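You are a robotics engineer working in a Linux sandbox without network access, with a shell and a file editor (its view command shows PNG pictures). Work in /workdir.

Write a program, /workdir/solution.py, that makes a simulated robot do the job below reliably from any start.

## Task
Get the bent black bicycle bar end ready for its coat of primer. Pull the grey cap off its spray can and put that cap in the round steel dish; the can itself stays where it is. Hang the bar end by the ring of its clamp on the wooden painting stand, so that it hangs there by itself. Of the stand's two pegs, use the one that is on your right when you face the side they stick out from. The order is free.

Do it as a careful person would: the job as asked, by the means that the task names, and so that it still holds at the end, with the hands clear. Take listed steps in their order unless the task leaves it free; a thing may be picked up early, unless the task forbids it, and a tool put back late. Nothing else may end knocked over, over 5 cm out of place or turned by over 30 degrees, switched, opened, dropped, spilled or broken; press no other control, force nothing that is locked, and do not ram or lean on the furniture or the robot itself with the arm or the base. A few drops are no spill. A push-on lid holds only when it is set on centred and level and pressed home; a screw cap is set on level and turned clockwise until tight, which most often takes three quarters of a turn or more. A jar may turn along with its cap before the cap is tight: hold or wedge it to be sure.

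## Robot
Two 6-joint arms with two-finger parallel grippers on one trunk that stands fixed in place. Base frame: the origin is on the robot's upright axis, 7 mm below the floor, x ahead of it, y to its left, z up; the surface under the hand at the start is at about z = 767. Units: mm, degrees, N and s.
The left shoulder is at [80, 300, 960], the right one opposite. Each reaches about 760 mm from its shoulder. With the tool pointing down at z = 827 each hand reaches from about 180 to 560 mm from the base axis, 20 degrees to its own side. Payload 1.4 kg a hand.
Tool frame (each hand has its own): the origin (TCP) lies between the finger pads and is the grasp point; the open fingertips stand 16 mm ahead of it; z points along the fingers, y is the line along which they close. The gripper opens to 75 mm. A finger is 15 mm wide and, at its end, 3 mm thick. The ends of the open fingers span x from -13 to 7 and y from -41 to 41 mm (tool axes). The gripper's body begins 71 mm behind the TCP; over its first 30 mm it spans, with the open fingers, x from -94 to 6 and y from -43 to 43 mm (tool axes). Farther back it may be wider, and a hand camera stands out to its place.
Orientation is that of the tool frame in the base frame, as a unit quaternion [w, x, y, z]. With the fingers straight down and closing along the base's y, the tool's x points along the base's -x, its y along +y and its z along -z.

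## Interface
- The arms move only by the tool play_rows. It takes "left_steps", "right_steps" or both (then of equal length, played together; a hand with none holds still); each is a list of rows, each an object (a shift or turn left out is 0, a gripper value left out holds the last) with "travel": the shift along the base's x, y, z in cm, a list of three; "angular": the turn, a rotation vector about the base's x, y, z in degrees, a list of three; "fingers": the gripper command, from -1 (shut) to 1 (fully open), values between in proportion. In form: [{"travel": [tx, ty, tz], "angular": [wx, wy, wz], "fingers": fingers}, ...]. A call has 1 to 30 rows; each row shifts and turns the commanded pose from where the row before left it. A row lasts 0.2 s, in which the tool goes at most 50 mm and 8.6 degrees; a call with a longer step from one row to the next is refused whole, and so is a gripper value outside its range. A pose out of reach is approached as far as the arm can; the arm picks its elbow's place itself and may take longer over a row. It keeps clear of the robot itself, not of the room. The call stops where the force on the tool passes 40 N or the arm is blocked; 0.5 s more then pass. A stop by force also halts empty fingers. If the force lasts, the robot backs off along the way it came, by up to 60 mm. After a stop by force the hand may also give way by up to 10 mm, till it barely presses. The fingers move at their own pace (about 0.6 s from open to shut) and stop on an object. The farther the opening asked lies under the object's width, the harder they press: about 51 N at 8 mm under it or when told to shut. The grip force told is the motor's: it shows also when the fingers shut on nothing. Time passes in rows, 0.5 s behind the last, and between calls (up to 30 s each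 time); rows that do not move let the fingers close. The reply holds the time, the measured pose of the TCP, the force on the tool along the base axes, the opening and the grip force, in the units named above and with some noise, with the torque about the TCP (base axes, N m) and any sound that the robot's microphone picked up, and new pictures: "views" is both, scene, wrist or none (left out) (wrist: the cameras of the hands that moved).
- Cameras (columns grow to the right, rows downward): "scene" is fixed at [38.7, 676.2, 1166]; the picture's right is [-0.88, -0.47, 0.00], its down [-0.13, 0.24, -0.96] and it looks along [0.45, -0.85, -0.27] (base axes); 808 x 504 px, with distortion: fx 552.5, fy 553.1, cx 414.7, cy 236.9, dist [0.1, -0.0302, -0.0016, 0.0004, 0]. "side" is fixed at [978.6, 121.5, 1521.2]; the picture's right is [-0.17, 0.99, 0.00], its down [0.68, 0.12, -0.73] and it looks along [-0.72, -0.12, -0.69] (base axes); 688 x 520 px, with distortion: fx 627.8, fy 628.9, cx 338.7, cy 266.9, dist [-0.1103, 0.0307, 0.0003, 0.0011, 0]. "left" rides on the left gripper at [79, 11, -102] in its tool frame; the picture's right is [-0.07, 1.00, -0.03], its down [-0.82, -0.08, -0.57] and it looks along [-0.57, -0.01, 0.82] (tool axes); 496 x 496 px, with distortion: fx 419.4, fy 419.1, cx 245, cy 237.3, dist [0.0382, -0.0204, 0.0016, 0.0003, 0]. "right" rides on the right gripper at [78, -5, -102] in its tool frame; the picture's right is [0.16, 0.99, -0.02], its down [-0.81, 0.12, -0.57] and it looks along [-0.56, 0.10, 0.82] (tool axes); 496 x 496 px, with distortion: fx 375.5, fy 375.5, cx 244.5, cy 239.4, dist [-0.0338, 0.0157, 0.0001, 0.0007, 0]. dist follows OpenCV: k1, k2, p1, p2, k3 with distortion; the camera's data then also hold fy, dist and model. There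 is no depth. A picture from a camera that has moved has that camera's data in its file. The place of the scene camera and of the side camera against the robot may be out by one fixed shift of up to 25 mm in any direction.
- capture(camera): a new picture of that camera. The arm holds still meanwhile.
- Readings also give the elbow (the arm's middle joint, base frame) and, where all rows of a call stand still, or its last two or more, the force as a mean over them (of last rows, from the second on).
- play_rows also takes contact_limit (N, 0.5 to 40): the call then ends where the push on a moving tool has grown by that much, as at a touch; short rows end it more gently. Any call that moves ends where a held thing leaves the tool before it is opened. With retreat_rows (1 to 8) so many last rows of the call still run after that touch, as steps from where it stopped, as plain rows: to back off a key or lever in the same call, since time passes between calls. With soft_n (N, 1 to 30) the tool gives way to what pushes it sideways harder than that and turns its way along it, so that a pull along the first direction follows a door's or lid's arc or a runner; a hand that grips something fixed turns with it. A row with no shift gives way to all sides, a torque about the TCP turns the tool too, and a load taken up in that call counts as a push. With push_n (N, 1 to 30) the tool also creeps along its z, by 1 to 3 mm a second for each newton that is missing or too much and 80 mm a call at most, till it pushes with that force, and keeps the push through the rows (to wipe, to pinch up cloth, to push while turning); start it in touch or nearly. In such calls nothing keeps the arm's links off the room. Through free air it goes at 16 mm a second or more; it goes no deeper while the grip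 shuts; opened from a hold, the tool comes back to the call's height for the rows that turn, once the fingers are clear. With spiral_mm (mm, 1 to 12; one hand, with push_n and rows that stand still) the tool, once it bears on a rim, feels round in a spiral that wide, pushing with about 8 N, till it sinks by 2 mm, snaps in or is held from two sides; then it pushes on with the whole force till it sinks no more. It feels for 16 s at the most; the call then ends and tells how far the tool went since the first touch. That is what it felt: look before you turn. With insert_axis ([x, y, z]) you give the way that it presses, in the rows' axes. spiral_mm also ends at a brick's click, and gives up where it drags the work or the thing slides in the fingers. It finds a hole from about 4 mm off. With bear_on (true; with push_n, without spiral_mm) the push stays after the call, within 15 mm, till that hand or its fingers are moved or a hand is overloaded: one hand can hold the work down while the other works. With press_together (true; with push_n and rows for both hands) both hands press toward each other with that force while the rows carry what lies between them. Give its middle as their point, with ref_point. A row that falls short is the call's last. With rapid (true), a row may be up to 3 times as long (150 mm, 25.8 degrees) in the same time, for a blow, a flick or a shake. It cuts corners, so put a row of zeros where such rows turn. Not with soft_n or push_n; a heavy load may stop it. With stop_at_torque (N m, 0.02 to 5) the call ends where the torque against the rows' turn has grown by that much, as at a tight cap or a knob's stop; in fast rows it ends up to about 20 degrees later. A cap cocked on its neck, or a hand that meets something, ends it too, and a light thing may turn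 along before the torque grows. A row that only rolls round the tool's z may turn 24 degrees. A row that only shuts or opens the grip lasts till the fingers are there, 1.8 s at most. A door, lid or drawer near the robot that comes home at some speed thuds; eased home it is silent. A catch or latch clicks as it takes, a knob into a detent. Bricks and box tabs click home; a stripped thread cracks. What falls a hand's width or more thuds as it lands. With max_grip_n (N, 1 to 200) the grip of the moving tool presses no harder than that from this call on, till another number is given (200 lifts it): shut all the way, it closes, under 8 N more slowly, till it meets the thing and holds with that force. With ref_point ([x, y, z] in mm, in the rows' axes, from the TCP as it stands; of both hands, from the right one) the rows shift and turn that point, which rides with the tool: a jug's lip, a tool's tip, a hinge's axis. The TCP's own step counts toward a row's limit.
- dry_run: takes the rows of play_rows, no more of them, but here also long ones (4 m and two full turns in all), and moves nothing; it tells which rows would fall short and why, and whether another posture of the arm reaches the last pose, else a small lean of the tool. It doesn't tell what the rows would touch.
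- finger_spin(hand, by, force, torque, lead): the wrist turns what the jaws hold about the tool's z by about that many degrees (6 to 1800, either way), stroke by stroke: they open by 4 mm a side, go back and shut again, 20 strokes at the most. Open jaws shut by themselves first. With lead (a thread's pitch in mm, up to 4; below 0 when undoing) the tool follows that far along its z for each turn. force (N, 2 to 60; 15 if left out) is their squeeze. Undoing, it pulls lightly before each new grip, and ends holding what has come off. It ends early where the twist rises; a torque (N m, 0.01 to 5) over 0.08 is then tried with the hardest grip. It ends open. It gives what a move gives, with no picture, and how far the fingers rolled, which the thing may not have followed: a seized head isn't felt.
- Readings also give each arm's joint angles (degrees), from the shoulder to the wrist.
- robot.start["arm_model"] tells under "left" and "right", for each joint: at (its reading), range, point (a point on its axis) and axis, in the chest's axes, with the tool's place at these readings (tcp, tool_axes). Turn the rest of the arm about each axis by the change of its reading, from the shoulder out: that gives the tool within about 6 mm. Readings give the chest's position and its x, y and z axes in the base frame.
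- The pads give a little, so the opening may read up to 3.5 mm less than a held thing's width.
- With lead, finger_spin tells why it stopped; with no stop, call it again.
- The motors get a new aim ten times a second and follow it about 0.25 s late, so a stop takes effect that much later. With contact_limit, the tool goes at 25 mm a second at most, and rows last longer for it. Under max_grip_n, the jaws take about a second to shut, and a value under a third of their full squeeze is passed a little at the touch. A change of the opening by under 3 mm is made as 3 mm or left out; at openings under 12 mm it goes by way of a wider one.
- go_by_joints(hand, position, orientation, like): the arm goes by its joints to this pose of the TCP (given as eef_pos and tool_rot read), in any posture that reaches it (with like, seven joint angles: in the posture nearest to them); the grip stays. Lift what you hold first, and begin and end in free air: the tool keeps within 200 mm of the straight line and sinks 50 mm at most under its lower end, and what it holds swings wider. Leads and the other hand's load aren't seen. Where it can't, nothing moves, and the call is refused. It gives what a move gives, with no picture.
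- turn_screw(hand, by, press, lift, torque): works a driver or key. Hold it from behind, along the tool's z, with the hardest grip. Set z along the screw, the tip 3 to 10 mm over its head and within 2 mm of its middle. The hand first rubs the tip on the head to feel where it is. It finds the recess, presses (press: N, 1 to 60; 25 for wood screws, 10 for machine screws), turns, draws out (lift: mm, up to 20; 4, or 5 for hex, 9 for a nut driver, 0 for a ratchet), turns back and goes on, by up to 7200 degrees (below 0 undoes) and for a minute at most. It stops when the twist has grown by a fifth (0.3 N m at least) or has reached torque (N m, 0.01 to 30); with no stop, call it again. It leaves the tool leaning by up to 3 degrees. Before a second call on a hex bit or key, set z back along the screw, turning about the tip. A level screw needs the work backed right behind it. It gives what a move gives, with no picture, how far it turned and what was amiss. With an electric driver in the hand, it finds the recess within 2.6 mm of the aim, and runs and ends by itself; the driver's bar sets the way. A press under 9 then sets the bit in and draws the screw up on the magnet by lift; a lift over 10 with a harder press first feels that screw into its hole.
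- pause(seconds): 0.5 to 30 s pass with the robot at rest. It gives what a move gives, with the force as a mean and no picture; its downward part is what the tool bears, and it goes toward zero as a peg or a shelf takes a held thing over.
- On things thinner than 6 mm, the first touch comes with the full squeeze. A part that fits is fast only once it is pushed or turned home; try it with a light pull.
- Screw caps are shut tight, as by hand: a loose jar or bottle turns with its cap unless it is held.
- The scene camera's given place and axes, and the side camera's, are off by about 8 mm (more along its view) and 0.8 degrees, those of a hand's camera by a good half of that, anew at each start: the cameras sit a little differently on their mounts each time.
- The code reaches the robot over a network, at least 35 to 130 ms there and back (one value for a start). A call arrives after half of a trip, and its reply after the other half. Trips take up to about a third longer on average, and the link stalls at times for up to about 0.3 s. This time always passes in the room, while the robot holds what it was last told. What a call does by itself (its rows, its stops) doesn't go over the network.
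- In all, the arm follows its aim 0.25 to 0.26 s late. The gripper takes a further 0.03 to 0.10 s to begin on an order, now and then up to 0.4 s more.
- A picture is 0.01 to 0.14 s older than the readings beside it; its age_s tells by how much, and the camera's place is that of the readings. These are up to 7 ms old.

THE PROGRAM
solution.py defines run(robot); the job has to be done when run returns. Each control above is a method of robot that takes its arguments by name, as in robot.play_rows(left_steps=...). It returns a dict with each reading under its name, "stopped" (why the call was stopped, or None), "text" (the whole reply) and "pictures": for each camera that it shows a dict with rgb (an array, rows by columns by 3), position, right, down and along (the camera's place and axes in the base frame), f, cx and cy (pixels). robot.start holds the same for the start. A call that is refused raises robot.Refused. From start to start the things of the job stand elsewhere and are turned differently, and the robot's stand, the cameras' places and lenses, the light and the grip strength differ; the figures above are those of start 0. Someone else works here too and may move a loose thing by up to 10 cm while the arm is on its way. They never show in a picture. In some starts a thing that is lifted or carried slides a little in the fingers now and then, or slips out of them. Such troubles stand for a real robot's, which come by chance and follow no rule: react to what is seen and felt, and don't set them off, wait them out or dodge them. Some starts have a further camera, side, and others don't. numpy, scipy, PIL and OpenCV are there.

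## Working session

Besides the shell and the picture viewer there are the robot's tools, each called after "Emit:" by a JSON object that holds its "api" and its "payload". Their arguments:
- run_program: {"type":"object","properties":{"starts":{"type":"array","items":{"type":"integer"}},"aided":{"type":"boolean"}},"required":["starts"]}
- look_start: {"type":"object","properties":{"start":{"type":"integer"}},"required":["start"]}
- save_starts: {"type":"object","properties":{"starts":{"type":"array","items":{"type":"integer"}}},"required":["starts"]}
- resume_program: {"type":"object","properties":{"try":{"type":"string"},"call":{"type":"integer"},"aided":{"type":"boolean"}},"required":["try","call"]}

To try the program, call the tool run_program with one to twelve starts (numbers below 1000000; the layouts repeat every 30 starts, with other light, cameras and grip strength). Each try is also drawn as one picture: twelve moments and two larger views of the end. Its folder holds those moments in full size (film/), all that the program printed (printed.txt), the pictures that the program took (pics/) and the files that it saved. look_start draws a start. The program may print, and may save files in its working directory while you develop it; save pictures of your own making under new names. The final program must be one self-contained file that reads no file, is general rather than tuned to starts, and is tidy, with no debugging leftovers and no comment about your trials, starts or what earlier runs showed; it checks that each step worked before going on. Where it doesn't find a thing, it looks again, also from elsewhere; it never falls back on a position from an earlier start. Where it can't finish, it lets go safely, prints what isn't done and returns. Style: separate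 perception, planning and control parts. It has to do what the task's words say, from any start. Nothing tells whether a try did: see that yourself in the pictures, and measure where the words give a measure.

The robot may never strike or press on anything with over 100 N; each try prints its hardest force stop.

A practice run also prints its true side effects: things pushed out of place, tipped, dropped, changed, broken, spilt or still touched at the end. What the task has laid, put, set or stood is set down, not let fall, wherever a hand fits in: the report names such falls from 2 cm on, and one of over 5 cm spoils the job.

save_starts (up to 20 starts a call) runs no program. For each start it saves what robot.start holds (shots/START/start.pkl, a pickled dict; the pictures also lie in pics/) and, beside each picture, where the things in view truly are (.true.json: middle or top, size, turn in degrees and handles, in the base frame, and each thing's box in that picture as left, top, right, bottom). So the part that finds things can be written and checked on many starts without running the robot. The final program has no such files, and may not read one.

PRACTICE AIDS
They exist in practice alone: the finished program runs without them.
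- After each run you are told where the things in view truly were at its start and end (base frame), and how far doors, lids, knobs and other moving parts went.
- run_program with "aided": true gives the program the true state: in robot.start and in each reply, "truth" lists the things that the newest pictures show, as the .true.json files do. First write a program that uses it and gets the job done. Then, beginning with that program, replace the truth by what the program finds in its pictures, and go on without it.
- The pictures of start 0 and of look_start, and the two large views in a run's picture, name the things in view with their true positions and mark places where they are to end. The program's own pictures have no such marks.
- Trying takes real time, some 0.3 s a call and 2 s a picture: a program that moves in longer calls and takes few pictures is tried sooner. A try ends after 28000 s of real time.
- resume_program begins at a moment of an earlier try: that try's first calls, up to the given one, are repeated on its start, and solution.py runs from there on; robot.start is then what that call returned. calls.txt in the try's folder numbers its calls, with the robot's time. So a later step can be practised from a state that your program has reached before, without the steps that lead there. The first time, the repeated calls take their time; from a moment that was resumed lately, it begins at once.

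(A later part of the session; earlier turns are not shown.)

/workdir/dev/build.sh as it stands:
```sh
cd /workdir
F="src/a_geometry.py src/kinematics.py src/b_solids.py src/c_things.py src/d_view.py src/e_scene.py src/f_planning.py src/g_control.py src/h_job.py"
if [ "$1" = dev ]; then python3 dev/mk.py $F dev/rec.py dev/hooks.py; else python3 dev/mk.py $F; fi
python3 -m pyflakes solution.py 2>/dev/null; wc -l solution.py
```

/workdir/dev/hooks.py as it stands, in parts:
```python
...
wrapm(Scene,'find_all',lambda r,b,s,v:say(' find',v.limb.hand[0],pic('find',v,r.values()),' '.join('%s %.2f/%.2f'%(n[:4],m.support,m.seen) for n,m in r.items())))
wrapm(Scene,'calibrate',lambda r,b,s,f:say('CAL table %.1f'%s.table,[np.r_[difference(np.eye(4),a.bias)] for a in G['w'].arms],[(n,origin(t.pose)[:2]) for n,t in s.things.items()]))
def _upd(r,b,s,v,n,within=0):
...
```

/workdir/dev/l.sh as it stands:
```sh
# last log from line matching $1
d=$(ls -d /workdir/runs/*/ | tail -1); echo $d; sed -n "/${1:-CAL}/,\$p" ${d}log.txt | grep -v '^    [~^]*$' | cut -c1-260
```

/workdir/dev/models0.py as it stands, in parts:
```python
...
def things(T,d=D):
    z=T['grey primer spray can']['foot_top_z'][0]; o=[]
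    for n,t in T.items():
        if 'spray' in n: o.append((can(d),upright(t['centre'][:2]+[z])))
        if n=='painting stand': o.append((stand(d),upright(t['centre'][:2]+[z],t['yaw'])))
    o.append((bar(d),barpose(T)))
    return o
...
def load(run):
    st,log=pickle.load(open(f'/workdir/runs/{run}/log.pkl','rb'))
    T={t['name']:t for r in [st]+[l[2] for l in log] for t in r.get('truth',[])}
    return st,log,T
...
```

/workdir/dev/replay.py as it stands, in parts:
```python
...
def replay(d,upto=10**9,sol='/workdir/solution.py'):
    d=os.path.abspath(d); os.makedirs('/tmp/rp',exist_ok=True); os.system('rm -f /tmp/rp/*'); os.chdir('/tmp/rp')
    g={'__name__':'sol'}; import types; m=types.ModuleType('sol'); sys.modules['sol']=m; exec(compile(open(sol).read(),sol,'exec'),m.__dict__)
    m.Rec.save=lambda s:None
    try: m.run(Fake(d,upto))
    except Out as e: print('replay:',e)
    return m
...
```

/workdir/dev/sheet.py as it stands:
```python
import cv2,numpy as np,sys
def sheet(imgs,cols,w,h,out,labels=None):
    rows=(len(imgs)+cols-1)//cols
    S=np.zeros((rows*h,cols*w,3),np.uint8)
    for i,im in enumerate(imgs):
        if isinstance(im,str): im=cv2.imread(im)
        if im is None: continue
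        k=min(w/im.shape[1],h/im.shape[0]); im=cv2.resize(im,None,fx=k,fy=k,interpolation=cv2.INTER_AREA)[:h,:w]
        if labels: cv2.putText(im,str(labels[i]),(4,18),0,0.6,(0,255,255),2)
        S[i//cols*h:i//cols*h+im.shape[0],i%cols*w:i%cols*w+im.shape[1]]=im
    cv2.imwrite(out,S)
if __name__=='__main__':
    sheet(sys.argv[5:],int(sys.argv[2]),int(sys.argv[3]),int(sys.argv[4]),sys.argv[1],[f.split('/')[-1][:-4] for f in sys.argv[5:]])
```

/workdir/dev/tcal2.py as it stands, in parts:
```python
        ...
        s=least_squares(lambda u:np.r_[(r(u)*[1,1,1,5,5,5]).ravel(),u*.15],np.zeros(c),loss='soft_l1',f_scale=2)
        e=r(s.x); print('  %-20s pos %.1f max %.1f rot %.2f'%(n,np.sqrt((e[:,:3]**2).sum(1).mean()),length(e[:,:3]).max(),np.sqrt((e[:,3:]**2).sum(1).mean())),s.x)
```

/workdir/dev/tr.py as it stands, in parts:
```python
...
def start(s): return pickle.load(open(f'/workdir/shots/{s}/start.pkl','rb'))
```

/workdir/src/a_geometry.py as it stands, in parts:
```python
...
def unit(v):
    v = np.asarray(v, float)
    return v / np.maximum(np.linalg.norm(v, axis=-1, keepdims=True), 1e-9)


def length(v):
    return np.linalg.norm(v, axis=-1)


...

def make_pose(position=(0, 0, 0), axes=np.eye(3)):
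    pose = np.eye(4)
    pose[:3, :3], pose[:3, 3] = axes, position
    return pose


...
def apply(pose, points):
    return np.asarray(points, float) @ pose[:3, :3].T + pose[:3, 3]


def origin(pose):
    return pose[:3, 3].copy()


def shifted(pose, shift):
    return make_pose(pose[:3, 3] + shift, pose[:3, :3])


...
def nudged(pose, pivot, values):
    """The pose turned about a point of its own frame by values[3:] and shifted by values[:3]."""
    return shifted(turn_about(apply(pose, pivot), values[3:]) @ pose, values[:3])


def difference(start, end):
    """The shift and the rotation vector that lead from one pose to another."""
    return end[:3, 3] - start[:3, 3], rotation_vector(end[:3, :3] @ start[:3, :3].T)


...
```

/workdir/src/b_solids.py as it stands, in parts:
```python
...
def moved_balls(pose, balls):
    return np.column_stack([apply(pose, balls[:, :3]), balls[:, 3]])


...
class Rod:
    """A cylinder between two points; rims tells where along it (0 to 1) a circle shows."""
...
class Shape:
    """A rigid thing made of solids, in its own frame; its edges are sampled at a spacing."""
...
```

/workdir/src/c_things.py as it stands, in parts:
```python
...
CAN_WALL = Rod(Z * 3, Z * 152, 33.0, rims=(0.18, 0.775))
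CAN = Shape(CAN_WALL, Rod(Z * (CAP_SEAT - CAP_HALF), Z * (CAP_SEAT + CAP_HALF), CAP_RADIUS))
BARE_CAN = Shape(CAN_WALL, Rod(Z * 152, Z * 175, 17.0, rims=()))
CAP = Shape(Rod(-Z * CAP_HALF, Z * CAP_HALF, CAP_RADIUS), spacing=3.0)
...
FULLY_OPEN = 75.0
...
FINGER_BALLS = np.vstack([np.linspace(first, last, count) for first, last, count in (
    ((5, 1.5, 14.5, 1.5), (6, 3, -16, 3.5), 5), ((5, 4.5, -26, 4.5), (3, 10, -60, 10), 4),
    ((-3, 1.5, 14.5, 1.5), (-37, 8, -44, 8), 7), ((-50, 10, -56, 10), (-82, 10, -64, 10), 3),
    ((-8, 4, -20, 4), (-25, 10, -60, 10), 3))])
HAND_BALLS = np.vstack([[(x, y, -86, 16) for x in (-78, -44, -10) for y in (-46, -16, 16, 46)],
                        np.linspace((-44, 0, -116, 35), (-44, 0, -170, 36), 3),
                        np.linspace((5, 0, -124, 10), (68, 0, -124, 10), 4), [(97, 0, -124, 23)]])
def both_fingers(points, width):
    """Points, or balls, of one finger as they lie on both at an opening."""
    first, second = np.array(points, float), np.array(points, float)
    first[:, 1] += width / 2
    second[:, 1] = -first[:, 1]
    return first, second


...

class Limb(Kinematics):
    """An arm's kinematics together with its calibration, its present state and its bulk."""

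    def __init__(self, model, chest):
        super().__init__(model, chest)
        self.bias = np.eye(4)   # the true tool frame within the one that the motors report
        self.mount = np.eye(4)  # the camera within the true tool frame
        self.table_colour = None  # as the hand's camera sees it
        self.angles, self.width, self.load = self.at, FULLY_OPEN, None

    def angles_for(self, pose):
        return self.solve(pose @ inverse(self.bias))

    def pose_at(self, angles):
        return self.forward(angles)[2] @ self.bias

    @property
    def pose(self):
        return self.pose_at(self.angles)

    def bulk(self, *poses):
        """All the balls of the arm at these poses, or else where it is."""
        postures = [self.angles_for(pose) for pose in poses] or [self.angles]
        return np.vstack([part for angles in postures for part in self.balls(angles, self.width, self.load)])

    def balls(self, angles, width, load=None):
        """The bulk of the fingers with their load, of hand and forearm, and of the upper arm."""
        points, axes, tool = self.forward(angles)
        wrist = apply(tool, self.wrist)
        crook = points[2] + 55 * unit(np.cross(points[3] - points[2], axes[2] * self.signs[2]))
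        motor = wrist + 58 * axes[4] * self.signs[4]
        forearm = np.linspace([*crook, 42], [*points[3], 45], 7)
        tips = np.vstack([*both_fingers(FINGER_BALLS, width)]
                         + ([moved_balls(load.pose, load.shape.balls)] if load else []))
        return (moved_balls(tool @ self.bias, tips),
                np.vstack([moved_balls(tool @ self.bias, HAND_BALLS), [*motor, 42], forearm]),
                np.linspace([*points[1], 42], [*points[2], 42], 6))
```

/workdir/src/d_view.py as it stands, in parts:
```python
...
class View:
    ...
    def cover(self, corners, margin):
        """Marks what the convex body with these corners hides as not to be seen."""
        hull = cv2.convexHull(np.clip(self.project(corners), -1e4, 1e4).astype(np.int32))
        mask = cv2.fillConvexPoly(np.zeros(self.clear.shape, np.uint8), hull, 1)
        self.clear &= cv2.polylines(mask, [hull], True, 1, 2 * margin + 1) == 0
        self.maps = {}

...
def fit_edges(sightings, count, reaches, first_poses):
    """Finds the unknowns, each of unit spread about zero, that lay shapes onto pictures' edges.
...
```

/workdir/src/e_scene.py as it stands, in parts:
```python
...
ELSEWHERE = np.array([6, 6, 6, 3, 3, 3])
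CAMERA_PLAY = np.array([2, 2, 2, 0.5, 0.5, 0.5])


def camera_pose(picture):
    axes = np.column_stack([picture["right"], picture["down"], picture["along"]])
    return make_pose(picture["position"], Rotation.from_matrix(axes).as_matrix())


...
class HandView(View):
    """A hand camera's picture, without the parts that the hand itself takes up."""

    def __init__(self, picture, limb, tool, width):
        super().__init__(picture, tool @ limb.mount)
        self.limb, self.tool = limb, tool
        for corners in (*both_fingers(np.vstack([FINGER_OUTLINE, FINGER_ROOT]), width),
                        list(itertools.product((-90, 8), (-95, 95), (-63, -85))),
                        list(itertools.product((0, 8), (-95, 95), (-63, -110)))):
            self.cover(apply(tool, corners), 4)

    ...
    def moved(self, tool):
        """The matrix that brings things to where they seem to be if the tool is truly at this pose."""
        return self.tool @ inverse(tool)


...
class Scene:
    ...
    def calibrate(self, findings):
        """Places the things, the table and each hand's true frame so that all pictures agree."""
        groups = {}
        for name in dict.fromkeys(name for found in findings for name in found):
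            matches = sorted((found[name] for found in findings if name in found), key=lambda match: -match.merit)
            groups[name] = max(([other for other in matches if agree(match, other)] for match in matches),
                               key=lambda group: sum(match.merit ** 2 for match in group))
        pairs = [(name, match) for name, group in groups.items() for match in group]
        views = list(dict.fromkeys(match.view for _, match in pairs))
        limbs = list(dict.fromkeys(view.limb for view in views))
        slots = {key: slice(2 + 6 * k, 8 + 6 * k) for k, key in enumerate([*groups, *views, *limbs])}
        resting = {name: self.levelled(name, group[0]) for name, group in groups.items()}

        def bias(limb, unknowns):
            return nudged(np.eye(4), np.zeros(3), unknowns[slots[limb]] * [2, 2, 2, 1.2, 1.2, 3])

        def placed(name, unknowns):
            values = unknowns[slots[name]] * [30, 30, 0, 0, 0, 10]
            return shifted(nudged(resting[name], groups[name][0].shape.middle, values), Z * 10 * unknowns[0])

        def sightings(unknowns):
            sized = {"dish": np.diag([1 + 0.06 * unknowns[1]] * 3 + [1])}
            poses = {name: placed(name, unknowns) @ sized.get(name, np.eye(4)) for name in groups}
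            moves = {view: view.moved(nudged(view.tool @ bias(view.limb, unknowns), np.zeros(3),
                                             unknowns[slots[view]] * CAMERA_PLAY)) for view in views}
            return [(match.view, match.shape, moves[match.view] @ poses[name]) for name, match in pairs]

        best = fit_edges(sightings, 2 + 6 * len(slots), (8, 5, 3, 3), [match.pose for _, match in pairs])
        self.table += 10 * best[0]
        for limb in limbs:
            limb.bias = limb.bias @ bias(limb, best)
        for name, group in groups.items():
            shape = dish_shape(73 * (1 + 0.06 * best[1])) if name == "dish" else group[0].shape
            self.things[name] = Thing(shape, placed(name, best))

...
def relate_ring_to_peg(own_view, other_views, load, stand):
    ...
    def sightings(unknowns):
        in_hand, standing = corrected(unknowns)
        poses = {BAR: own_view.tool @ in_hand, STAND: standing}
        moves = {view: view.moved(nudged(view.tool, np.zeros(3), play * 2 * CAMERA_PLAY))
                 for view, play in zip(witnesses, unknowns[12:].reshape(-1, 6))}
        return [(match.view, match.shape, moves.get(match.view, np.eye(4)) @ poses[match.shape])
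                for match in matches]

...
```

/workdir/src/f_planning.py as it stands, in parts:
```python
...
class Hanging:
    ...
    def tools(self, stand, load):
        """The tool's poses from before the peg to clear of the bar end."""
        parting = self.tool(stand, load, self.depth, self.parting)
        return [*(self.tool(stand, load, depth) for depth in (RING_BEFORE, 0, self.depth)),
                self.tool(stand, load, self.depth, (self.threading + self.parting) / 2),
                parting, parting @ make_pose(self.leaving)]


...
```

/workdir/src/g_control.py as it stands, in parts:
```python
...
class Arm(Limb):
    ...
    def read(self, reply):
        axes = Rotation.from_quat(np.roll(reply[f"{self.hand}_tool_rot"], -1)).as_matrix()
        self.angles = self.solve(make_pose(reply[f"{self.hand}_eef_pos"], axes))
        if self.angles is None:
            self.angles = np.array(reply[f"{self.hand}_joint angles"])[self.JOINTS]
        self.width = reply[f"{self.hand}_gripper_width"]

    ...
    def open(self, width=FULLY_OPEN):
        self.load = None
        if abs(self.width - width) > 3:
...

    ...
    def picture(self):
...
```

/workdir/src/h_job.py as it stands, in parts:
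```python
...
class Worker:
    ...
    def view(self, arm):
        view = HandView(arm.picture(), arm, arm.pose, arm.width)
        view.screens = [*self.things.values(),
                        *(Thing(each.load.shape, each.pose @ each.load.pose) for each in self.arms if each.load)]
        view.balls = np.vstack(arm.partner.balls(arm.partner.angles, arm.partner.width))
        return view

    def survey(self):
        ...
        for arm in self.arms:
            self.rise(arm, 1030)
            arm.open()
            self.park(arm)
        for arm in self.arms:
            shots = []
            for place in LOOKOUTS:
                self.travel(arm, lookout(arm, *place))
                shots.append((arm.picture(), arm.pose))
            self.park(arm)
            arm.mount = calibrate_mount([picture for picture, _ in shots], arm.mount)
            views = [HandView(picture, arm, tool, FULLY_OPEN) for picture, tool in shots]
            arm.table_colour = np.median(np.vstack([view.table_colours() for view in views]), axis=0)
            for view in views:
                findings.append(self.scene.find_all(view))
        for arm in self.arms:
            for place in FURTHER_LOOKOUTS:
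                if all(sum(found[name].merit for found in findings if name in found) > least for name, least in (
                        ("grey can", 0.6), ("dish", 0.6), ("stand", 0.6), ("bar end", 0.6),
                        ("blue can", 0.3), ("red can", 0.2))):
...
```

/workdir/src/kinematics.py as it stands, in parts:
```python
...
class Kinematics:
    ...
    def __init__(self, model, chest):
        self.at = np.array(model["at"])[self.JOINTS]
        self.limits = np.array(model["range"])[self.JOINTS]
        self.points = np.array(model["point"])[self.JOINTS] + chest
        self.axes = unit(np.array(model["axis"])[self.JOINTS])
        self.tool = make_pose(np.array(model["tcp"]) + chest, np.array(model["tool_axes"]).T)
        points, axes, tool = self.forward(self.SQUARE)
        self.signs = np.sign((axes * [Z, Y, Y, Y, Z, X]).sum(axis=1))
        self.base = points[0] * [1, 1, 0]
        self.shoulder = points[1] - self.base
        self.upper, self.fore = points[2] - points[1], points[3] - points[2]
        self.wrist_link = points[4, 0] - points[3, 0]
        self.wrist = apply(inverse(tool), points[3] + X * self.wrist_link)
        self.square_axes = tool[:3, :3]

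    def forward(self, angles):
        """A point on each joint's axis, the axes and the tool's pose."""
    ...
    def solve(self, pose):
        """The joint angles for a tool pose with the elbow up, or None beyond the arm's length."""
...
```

```bash
cd /workdir && python3 - <<'EOF'
p='src/c_things.py'; s=open(p).read()
a=s.index('class Limb(')
s=s[:a]+'''class Limb(Kinematics):
    """An arm's kinematics together with its calibration, its present state and its bulk."""

    def __init__(self, model, chest):
        super().__init__(model, chest)
        self.errors = np.zeros(6), np.zeros(3)  # of the joints' readings and of the arm's place
        self.mount = np.eye(4)                  # the camera within the tool frame
        self.table_colour = None                # as the hand's camera sees it
        self.angles, self.width, self.load = self.at, FULLY_OPEN, None

    def angles_for(self, pose):
        """The readings at which the tool is truly at a pose, or None beyond the arm's length."""
        offsets, shift = self.errors
        angles = self.solve(shifted(pose, -shift))
        return None if angles is None else angles - offsets

    def pose_at(self, angles, errors=None):
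        offsets, shift = errors or self.errors
        return shifted(self.forward(angles + offsets)[2], shift)

    @property
    def pose(self):
        return self.pose_at(self.angles)

    def bulk(self, *poses):
        """All the balls of the arm at these poses, or else where it is."""
        postures = [self.angles_for(pose) for pose in poses] or [self.angles]
        return np.vstack([part for angles in postures for part in self.balls(angles, self.width, self.load)])

    def balls(self, angles, width, load=None):
        """The bulk of the fingers with their load, of hand and forearm, and of the upper arm."""
        offsets, shift = self.errors
        points, axes, tool = self.forward(angles + offsets)
        points, tool = points + shift, shifted(tool, shift)
        crook = points[2] + 55 * unit(np.cross(points[3] - points[2], axes[2] * self.signs[2]))
        motor = apply(tool, self.wrist) + 58 * axes[4] * self.signs[4]
        forearm = np.linspace([*crook, 42], [*points[3], 45], 7)
        tips = np.vstack([*both_fingers(FINGER_BALLS, width)]
                         + ([moved_balls(load.pose, load.shape.balls)] if load else []))
        return (moved_balls(tool, tips), np.vstack([moved_balls(tool, HAND_BALLS), [*motor, 42], forearm]),
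                np.linspace([*points[1], 42], [*points[2], 42], 6))
'''
open(p,'w').write(s)
p='src/e_scene.py'; s=open(p).read()
s=s.replace('''        slots = {key: slice(2 + 6 * k, 8 + 6 * k) for k, key in enumerate([*groups, *views, *limbs])}
''','''        sizes = {**dict.fromkeys(groups, 3), **dict.fromkeys(views, 6), **dict.fromkeys(limbs, 9)}
        ends = 2 + np.cumsum(list(sizes.values()))
        slots = {key: slice(end - size, end) for (key, size), end in zip(sizes.items(), ends)}
''')
s=s.replace('''        def bias(limb, unknowns):
            return nudged(np.eye(4), np.zeros(3), unknowns[slots[limb]] * [2, 2, 2, 1.2, 1.2, 3])
''','''        def errors(limb, unknowns):
            offsets, shift = np.split(unknowns[slots[limb]] * ARM_ERRORS, [6])
            return offsets, shift + origin(limb.tool) - origin(limb.forward(limb.at + offsets)[2])
''')
s=s.replace("values = unknowns[slots[name]] * [30, 30, 0, 0, 0, 10]","values = np.insert(unknowns[slots[name]] * [30, 30, 10], 2, [0, 0, 0])")
s=s.replace('''            moves = {view: view.moved(nudged(view.tool @ bias(view.limb, unknowns), np.zeros(3),
                                             unknowns[slots[view]] * CAMERA_PLAY)) for view in views}
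''','''            tools = {view: view.limb.pose_at(view.angles, errors(view.limb, unknowns)) for view in views}
            moves = {view: view.moved(nudged(tools[view], np.zeros(3), unknowns[slots[view]] * CAMERA_PLAY))
                     for view in views}
''')
s=s.replace("fit_edges(sightings, 2 + 6 * len(slots),","fit_edges(sightings, ends[-1],").replace("limb.bias = limb.bias @ bias(limb, best)","limb.errors = errors(limb, best)")
s=s.replace("CAMERA_PLAY = np.array([2, 2, 2, 0.5, 0.5, 0.5])\n","""CAMERA_PLAY = np.array([1.2, 1.2, 1.2, 0.3, 0.3, 0.3])

# How far an arm's readings may be out: those of its six joints, and its TCP's at the start.
ARM_ERRORS = np.array([0.4, 0.4, 0.4, 2.5, 2.5, 2.5, 1.5, 1.5, 1.5])
""").replace("play * 2 * CAMERA_PLAY","play * 3 * CAMERA_PLAY")
s=s.replace('''    def __init__(self, picture, limb, tool, width):
        super().__init__(picture, tool @ limb.mount)
        self.limb, self.tool = limb, tool
''','''    def __init__(self, picture, limb, angles, width):
        self.limb, self.angles, self.tool = limb, angles, limb.pose_at(angles)
        super().__init__(picture, self.tool @ limb.mount)
''').replace("self.cover(apply(tool, corners), 4)","self.cover(apply(self.tool, corners), 4)")
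s=s.replace("the table and each hand's true frame so that","the table and finds each arm's errors so that").replace("Places the things, the table and","Places the things and the table and")
open(p,'w').write(s)
p='src/h_job.py'; s=open(p).read()
s=s.replace("HandView(arm.picture(), arm, arm.pose, arm.width)","HandView(arm.picture(), arm, arm.angles, arm.width)").replace("shots.append((arm.picture(), arm.pose))","shots.append((arm.picture(), arm.angles))").replace("HandView(picture, arm, tool, FULLY_OPEN) for picture, tool in shots","HandView(picture, arm, angles, FULLY_OPEN) for picture, angles in shots")
open(p,'w').write(s)
p='dev/hooks.py'; s=open(p).read()
s=s.replace("[np.r_[difference(np.eye(4),a.bias)] for a in G['w'].arms],[(n,origin(t.pose)[:2]) for n,t in s.things.items()]","*[np.r_[a.errors] for a in G['w'].arms],'\\n  ',*['%s %d,%d'%(n[:4],*origin(t.pose)[:2].round()) for n,t in s.things.items()]")
open(p,'w').write(s)
EOF
grep -n bias src/*.py; sh dev/build.sh dev; cat > dev/tcal3.py <<'EOF'
from tcal import *
from replay import replay
res=pickle.load(open('cal.pkl','rb'))
for d in ('../runs/011_start0','../runs/011_start10'):
    os.chdir('/workdir/dev'); m=replay(d,30); os.system('grep -A1 CAL /tmp/rp/log.txt')
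    for a in m.G['w'].arms:
        e=np.array([np.r_[difference(a.pose_at(q),Tt)] for q,P,Tt in res[d,a.hand][1]])
        print(a.hand,'pos %.1f max %.1f rot %.2f'%(np.sqrt((e[:,:3]**2).sum(1).mean()),length(e[:,:3]).max(),np.sqrt((e[:,3:]**2).sum(1).mean())),e.mean(0))
EOF
cd dev; python3 tcal3.py
```

```text
1840 solution.py
CAL table 764.5 [ 0.1 -0.2  0.   1.4  2.7  0.   5.8 -6.4 -2.5] [ 0.1 -0.  -0.1  0.6  0.4  1.9  2.2 -1.8 -0.7] 
   blue 530,404 stan 698,1 bar  523,242 grey 436,97 dish 417,-175 red  520,525
CAL table 753.9 [-0.2  0.1 -0.   0.7 -0.1 -0.1  3.2 -0.3 -0.1] [ -0.1   0.1  -0.1  -2.8  -2.1  -1.1 -12.4  -5.    2.1] 
   red  588,423 blue 578,307 stan 686,-112 bar  547,136 grey 414,-67 dish 339,-259
replay: differs at 25: play_rows capture
left pos 4.0 max 6.5 rot 1.09 [-2.1  0.2  2.3 -0.1 -0.   0.5]
right pos 3.3 max 5.4 rot 0.78 [-0.8  0.2  1.3 -0.2 -0.3  0.4]
replay: differs at 23: play_rows capture
left pos 3.8 max 6.1 rot 0.92 [-1.8  0.7 -0.2  0.5 -0.1 -0.2]
right pos 1.8 max 3.2 rot 0.75 [-0.3  0.4  0.5 -0.4 -0.2  0.1]
```

Emit:
{"api": "run_program", "payload": {"starts": [0], "aided": true}}

```text
start 0: the program ran to its end; ended at 146 s after 72 calls; force stops 0; side effects: primer can/cap is still touched; picture: runs/012_start0/film.png
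truly, at the start (base frame, mm): grey primer spray can middle [437.0, 99.0, 854.0], turned -104.0 degrees; grey primer can cap middle [437.0, 99.0, 946.0], turned -104.0 degrees; steel parts dish middle [421.0, -174.0, 787.0], turned 9.0 degrees; right bar end middle [453.0, 267.0, 781.0], turned -173.0 degrees; right dowel top [634.0, -23.0, 1027.0], turned -157.0 degrees; gloss blue spray can middle [529.0, 408.0, 854.0], turned -37.0 degrees; bar of polishing compound middle [448.0, -438.0, 779.0], turned -87.0 degrees; pinch bolt middle [546.0, 249.0, 787.0], turned -173.0 degrees; gloss blue can cap middle [529.0, 408.0, 946.0], turned -37.0 degrees; polishing mop middle [548.0, -245.0, 790.0], turned -62.0 degrees; hex key middle [358.0, -503.0, 769.0], turned -62.0 degrees; gloss red spray can middle [518.0, 528.0, 854.0], turned -95.0 degrees; gloss red can cap middle [518.0, 528.0, 946.0], turned -95.0 degrees; sanding block middle [421.0, -600.0, 782.0], turned -130.0 degrees; blue rag middle [726.0, 295.0, 768.0], its own corners [[639.0, 355.0, 768.0], [666.0, 208.0, 768.0], [813.0, 235.0, 768.0], [786.0, 381.0, 768.0]], 100% lying open; painting stand middle [699.0, 4.0, 912.0], turned -157.0 degrees
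truly, at the end (base frame, mm): grey primer spray can middle [438.0, 100.0, 854.0], turned -104.0 degrees; grey primer can cap middle [412.0, -173.0, 899.0], turned -67.0 degrees; steel parts dish middle [421.0, -174.0, 787.0], turned 9.0 degrees; right bar end middle [453.0, 267.0, 781.0], turned -173.0 degrees; right dowel top [634.0, -23.0, 1027.0], turned -157.0 degrees; polishing mop middle [548.0, -245.0, 790.0], turned -62.0 degrees; grey primer spray nozzle middle [438.0, 100.0, 952.0], slid to -0.0 (shut 0.0, open 3.0); bar of polishing compound middle [448.0, -438.0, 779.0], turned -87.0 degrees; painting stand middle [699.0, 4.0, 912.0], turned -157.0 degrees; hex key middle [358.0, -503.0, 769.0], turned -62.0 degrees; sanding block middle [421.0, -600.0, 782.0], turned -130.0 degrees
truly, parts that move: grey primer spray nozzle slides from 0 (shut) to 3 (open) mm: -0 at the start, -0 to -0 on the way, -0 at the end
solution.py:1057: RuntimeWarning: invalid value encountered in sqrt
  middle = apply(dish.pose, Z * (DISH_FLOOR + CAP_HALF * standing + CAP_RADIUS * np.sqrt(1.0001 - standing ** 2)))
EXC Setback('the dish is out of reach')
```

```bash
sh /workdir/dev/l.sh
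```

```text
/workdir/runs/012_start0/
CAL table 764.3 [ 0.  -0.2  0.   1.5  2.8  0.2  6.1 -7.3 -2.5] [ 0.1  0.  -0.1  0.6  0.4  2.   2.2 -1.5 -0.5] 
   blue 529,406 grey 437,97 stan 698,1 bar  524,244 dish 418,-174 red  519,526
#26 see l grey can True 0.79/1.00 [437.1  93.8 764.9] d [-0.6 -2.9  0.6] tilt 0.5 v10
PLAN cap holder right [(91, 84.0), (-89, 35.0)]
   settle r 2 [ 0.4 -0.2  0.3]
#31 see r grey can True 0.76/0.64 [437.5  99.7 765.8] d [2.4 4.1 0.9] tilt 0.7 v11
   settle r 3 [-0.7  0.2  0.6]
#35 see r grey can True 0.81/0.68 [438.   99.1 765.2] d [ 0.4 -0.4 -0.7] tilt 0.6 v12
   settle r 3 [-0.5 -0.   0.1]
   move r [ 0.5 -0.1  0. ]
#40 CLOSE r 64.9 [439.8  98.6 883. ]
   settle l 5 [ 0.4  0.1 -1. ]
#47 see l grey can True 0.83/0.36 [441.5  95.5 766.4] d [ 1.8 -0.   1.2] tilt 1.3 v13
   settle l 1 [0.4 0.4 1. ]
#49 see l grey can True 0.80/0.46 [442.8  95.4 766.8] d [0.6 0.2 0.5] tilt 1.5 v14
   settle l 6 [ 0.2 -0.1 -1.4]
   move l [0.8 0.1 2.3]
#57 CLOSE l 62.6 [440.7 100.1 953.5]
   pull 2.0 [440.7 100.1 953.5] [440.   98.7 883. ]
   pull 3.5 [440.4  99.6 953.9] [440.1  98.2 882.6]
   pull 5.0 [440.8  99.5 954.2] [439.8  98.6 882.3]
   pull 6.5 [440.8  99.3 954.5] [439.4  98.5 882. ]
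   pull 8.0 [440.6  99.3 955.1] [439.6  98.3 881.3]
   pull 9.5 [441.   99.7 955.4] [439.5  98.2 880.8]
   pull 11.0 [440.6  99.1 955.3] [439.6  98.2 880.4]
#64 HEARD pop [1.8, -0.1, -2.0]
#70 load 0.78/0.65 [-0.2 -0.2  0.3] [ 0.1  0.6 -0.1] v15
#72 load 0.74/0.66 [ 0.1 -0.  -0.2] [ 0.  -0.1 -0. ] v16
#72 see l dish True 0.69/0.30 [ 425.6 -174.   767.7] d [7.5 0.1 3.3] tilt 0.3 v17
#72 SETBACK the dish is out of reach
Traceback (most recent call last):
  File "solution.py", line 1526, in attempt
    self.put_in_dish(arm)
  File "solution.py", line 1603, in put_in_dish
    pose = self.dish_pose(arm)
  File "solution.py", line 1620, in dish_pose
    raise Setback("the dish is out of reach")
<run_path>.Setback: the dish is out of reach
```

```bash
cd /workdir && python3 - <<'EOF'
import pickle,numpy as np
st,c=pickle.load(open('runs/012_start0/calls.pkl','rb'))
for i in range(61,69):
    r=c[i][2]; print(i,c[i][0],*[ (r.get(h+'_eef_pos'),r.get(h+'_gripper_width')) for h in('left','right')])
for x in c[64:]:
    for t in x[2].get('truth',[]):
        if 'nozzle' in t['name']: print(t); break
EOF
python3 dev/sheet.py dev/s1.jpg 2 620 400 runs/012_start0/v1[57]*.jpg $(ls runs/012_start0/film/* | tail -4 | head -2); ls runs/012_start0/film
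```

```text
61 play_rows ([437.4, 98.0, 961.0], 62.6) ([438.5, 99.6, 882.9], 64.9)
62 play_rows ([437.0, 97.4, 960.9], 62.6) ([438.6, 99.6, 882.5], 64.9)
63 play_rows ([448.7, 85.6, 990.8], 62.6) ([438.6, 99.2, 881.8], 64.9)
64 play_rows ([448.7, 85.6, 991.0], 62.6) ([439.4, 99.1, 884.8], 64.9)
65 play_rows ([436.5, 99.9, 1029.4], 62.6) ([439.3, 99.3, 885.0], 64.9)
66 play_rows ([436.5, 99.9, 1029.4], 62.6) ([439.5, 99.1, 885.0], 74.8)
67 play_rows ([436.5, 99.9, 1029.4], 62.6) ([439.7, 39.5, 931.0], 74.8)
68 play_rows ([436.5, 99.9, 1029.4], 62.6) ([280.2, -369.7, 1062.0], 74.8)
{'name': 'grey primer spray nozzle', 'centre': [438.0, 100.0, 952.0], 'handles': [[438.0, 100.0, 958.0]], 'moves': 'slides', 'axis': [0.0, 0.0, -1.0], 'now': -0.0, 'shut_open': [0.0, 3.0]}
{'name': 'grey primer spray nozzle', 'centre': [438.0, 100.0, 952.0], 'handles': [[438.0, 100.0, 958.0]], 'moves': 'slides', 'axis': [0.0, 0.0, -1.0], 'now': -0.0, 'shut_open': [0.0, 3.0]}
00_0s.png
01_11s.png
02_23s.png
03_40s.png
04_57s.png
05_76s.png
06_82s.png
07_93s.png
08_103s.png
09_117s.png
10_130s.png
11_146s.png
```

View /workdir/dev/s1.jpg

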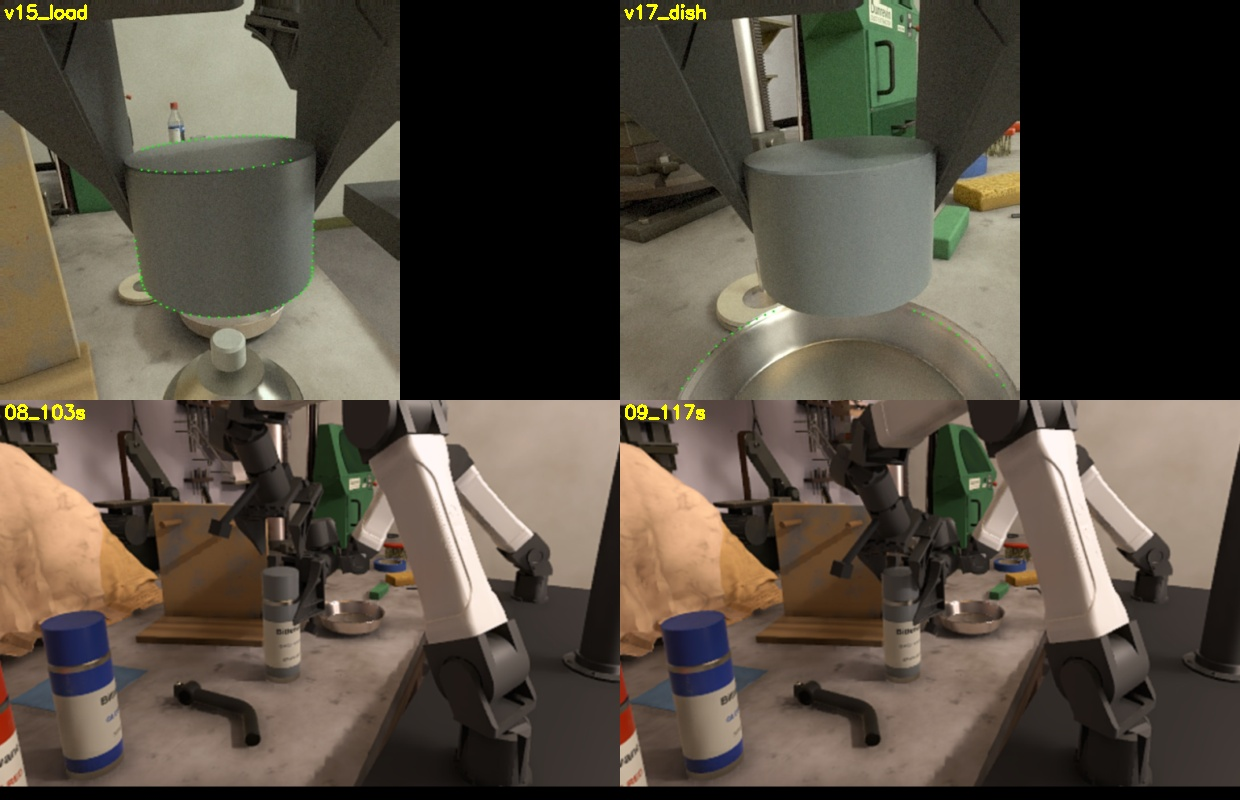

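```bash
cd /workdir && python3 - <<'EOF'
p='src/a_geometry.py'; s=open(p).read()
s=s.replace('''def make_pose(''','''def square_axes(*columns):
    """The rotation that is nearest to three rounded axes."""
    return Rotation.from_matrix(np.column_stack(columns)).as_matrix()


def make_pose(''',1)
open(p,'w').write(s)
p='src/kinematics.py'; s=open(p).read()
s=s.replace('np.array(model["tool_axes"]).T)','square_axes(*model["tool_axes"]))').replace('self.square_axes','self.ahead')
open(p,'w').write(s)
p='src/e_scene.py'; s=open(p).read()
s=s.replace('''    axes = np.column_stack([picture["right"], picture["down"], picture["along"]])
    return make_pose(picture["position"], Rotation.from_matrix(axes).as_matrix())''','''    return make_pose(picture["position"], square_axes(picture["right"], picture["down"], picture["along"]))''')
open(p,'w').write(s)
p='src/c_things.py'; s=open(p).read()
s=s.replace('BARE_CAN = Shape(CAN_WALL, Rod(Z * 152, Z * 175, 17.0, rims=()))','BARE_CAN = Shape(CAN_WALL, Rod(Z * 152, Z * 175, 17.0, rims=(1,)), Rod(Z * 175, Z * 191, 7.0, rims=(1,)))')
open(p,'w').write(s)
EOF
sh dev/build.sh dev
```

```text
1844 solution.py
```

Emit:
{"api": "run_program", "payload": {"starts": [0], "aided": true}}

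```text
start 0: the program ran to its end; ended at 273 s after 147 calls; force stops 0; side effects: none; picture: runs/013_start0/film.png
truly, at the start (base frame, mm): grey primer spray can middle [437.0, 99.0, 854.0], turned -104.0 degrees; grey primer can cap middle [437.0, 99.0, 946.0], turned -104.0 degrees; steel parts dish middle [421.0, -174.0, 787.0], turned 9.0 degrees; right bar end middle [453.0, 267.0, 781.0], turned -173.0 degrees; right dowel top [634.0, -23.0, 1027.0], turned -157.0 degrees; gloss blue spray can middle [529.0, 408.0, 854.0], turned -37.0 degrees; bar of polishing compound middle [448.0, -438.0, 779.0], turned -87.0 degrees; pinch bolt middle [546.0, 249.0, 787.0], turned -173.0 degrees; gloss blue can cap middle [529.0, 408.0, 946.0], turned -37.0 degrees; polishing mop middle [548.0, -245.0, 790.0], turned -62.0 degrees; hex key middle [358.0, -503.0, 769.0], turned -62.0 degrees; gloss red spray can middle [518.0, 528.0, 854.0], turned -95.0 degrees; gloss red can cap middle [518.0, 528.0, 946.0], turned -95.0 degrees; sanding block middle [421.0, -600.0, 782.0], turned -130.0 degrees; blue rag middle [726.0, 295.0, 768.0], its own corners [[639.0, 355.0, 768.0], [666.0, 208.0, 768.0], [813.0, 235.0, 768.0], [786.0, 381.0, 768.0]], 100% lying open; painting stand middle [699.0, 4.0, 912.0], turned -157.0 degrees
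truly, at the end (base frame, mm): grey primer spray can middle [437.0, 99.0, 854.0], turned -104.0 degrees; grey primer can cap middle [421.0, -175.0, 803.0], turned -68.0 degrees; steel parts dish middle [421.0, -174.0, 787.0], turned 9.0 degrees; right bar end middle [627.0, -3.0, 947.0], turned 64.0 degrees; right dowel top [634.0, -23.0, 1027.0], turned -157.0 degrees; pinch bolt middle [635.0, -32.0, 1037.0], turned 64.0 degrees; painting stand middle [699.0, 4.0, 912.0], turned -157.0 degrees; grey primer spray nozzle middle [437.0, 99.0, 952.0], slid to -0.0 (shut 0.0, open 3.0); polishing mop middle [548.0, -245.0, 790.0], turned -62.0 degrees; blue rag middle [726.0, 295.0, 768.0], its own corners [[639.0, 355.0, 768.0], [666.0, 208.0, 768.0], [813.0, 235.0, 768.0], [786.0, 381.0, 768.0]], 100% lying open
truly, parts that move: grey primer spray nozzle slides from 0 (shut) to 3 (open) mm: -0 at the start, -0 to -0 on the way, -0 at the end
EXC AttributeError("'BarStep' object has no attribute 'robot'")
```

```bash
sh /workdir/dev/l.sh HEARD
```

```text
/workdir/runs/013_start0/
#69 HEARD pop [-0.8, 0.5, -1.5]
#75 load 0.76/0.64 [ 1.1 -0.2 -0.2] [ 0.   0.8 -0. ] v15
#77 load 0.73/0.64 [ 0.1  0.  -0.2] [ 0.1 -0.1 -0.1] v16
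#77 see l dish True 0.66/0.29 [ 422.9 -180.2  768.7] d [ 5.2 -5.6  4.3] tilt 0.4 v17
#79 load 0.77/0.64 [ 0.1 -0.  -0.1] [-0.1  0.   0.1] v18
#79 see l dish True 0.77/0.26 [ 422.8 -172.7  770.9] d [0.3 7.6 2.2] tilt 0.5 v19
   move l [-1.3  2.  -9.7]
   settle l 3 [-0.4  0.2 -0. ]
   move l [ 2.1 -3.6 14.3]
#89 see l cap True 0.78/0.58 [ 421.2 -181.3  802.8] d [-3.4 -4.5 -3.7] tilt 1.2 v20
#91 see l dish True 0.77/1.00 [ 415.5 -168.4  775.5] d [-6.9  4.7  4.6] tilt 1.1 v21
#94 see r stand True 0.77/0.78 [701.6   4.7 764. ] d [ 3.7  2.6 -0.4] tilt 0.3 v22
#97 see l bar end True 0.73/1.00 [525.3 241.6 779.5] d [ 2.1 -1.  -2.1] tilt 2.6 v23
PLAN bar left [74.  0.  4.] lean,tilt [ 0. 14.] via None
   settle l 1 [-0.3 -0.6 -1.4]
#100 see l bar end True 0.75/0.72 [526.1 247.1 781.2] d [0.8 5.2 0.9] tilt 3.3 v24
   settle l 2 [ 1.2 -0.5 -0.1]
#104 see l bar end True 0.74/0.77 [525.7 247.4 780.9] d [-0.5  0.1  0.9] tilt 2.5 v25
   settle l 5 [-0.5  0.1  0.7]
   move l [ 0.4 -0.1  1.1]
#111 CLOSE l 21.2 [452.6 237.3 782.1]
#113 load 0.74/0.41 [ 0.8  0.  -1.8] [-2.8  0.1  0.2] v26
PLAN 10 10 0 45 [array([217.1, 271. ,  15.3]), array([327.9,  19.3, 144.5])]
#116 load 0.75/0.41 [ 0.2  0.2 -0.8] [-0.5 -0.1  0.1] v27
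   settle l 5 [-0.5  1.2 -0.2]
#126 load 0.76/0.41 [0. 0. 0.] [-0.4 -0.1  0.1] v28
#126 REL 2 ring [ -1.  -42.1  -1.7] dload [-0.3 -0.   0.1] [-0.4 -0.3  0.1] dpeg [-1.4  0.1  1.3] v29 0.75/0.41 0.84/0.17 v30 0.74/0.94 0.82/0.22 v31 0.65/0.47 0.79/0.52
    truth-est bolt-dowel [ 1.1  0.7 -0.7]
   settle l 3 [-1.1  0.2 -0. ]
   settle l 2 [0.5 0.  0.8]
#135 load 0.74/0.41 [ 0.3  0.  -0. ] [ 0.3  0.3 -0.2] v32
#135 REL 2 ring [ -0.1 -21.    1.4] dload [-0.5 -0.1  0.2] [-0.1 -0.2  0. ] dpeg [ 0.9 -0.8 -0.4] v33 0.72/0.41 0.79/0.16 v34 0.66/0.47 0.78/0.51 v35 0.75/0.92 0.84/0.21
    truth-est bolt-dowel [-0.   0.4 -1.1]
   settle l 2 [ 0.3 -0.7 -0.9]
   move l [-0.1 -0.3 -0.6]
   move l [0.7 0.  0.5]
   move l [ 0.1 -0.5  0.4]
#144 load 0.75/0.41 [ 0.7 -0.  -0.3] [ 0.7  0.3 -0. ] v36
#144 REL 2 ring [ 1.  46.2 -0.7] dload [-0.  -0.2  0.1] [0.4 0.  0. ] dpeg [0.4 0.8 0.2] v37 0.74/0.41 0.81/0.07 v38 0.00/0.00 0.84/0.21 v39 0.70/0.45 0.83/0.34
    truth-est bolt-dowel [-0.6 -0.6 -0.8]
   move l [-0.  -1.   1.6]
Traceback (most recent call last):
  File "solution.py", line 1761, in run
    step.attempt()
  File "solution.py", line 1639, in attempt
    if not self.is_done(arm.partner):
           ~~~~~~~~~~~~^^^^^^^^^^^^^
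  File "solution.py", line 1711, in is_done
    self.robot.pause(seconds=6)
AttributeError: 'BarStep' object has no attribute 'robot'
```

View /workdir/runs/013_start0/film.png

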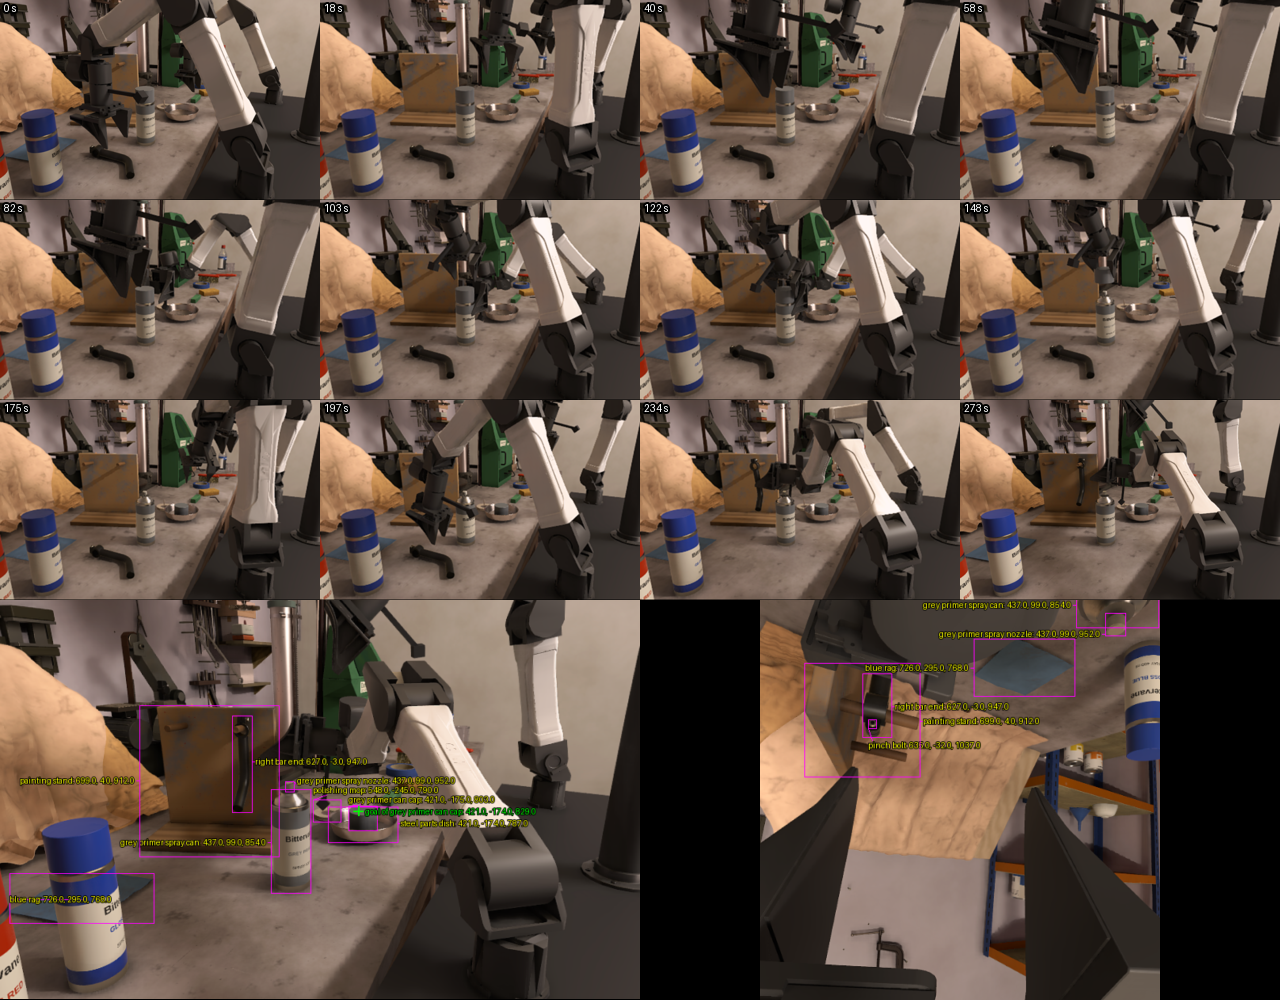

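```bash
cd /workdir && python3 dev/sheet.py dev/s1.jpg 4 370 370 runs/013_start0/v{20,21,22,25,26,34,35,38}*.jpg
```

```text
(no output)
```

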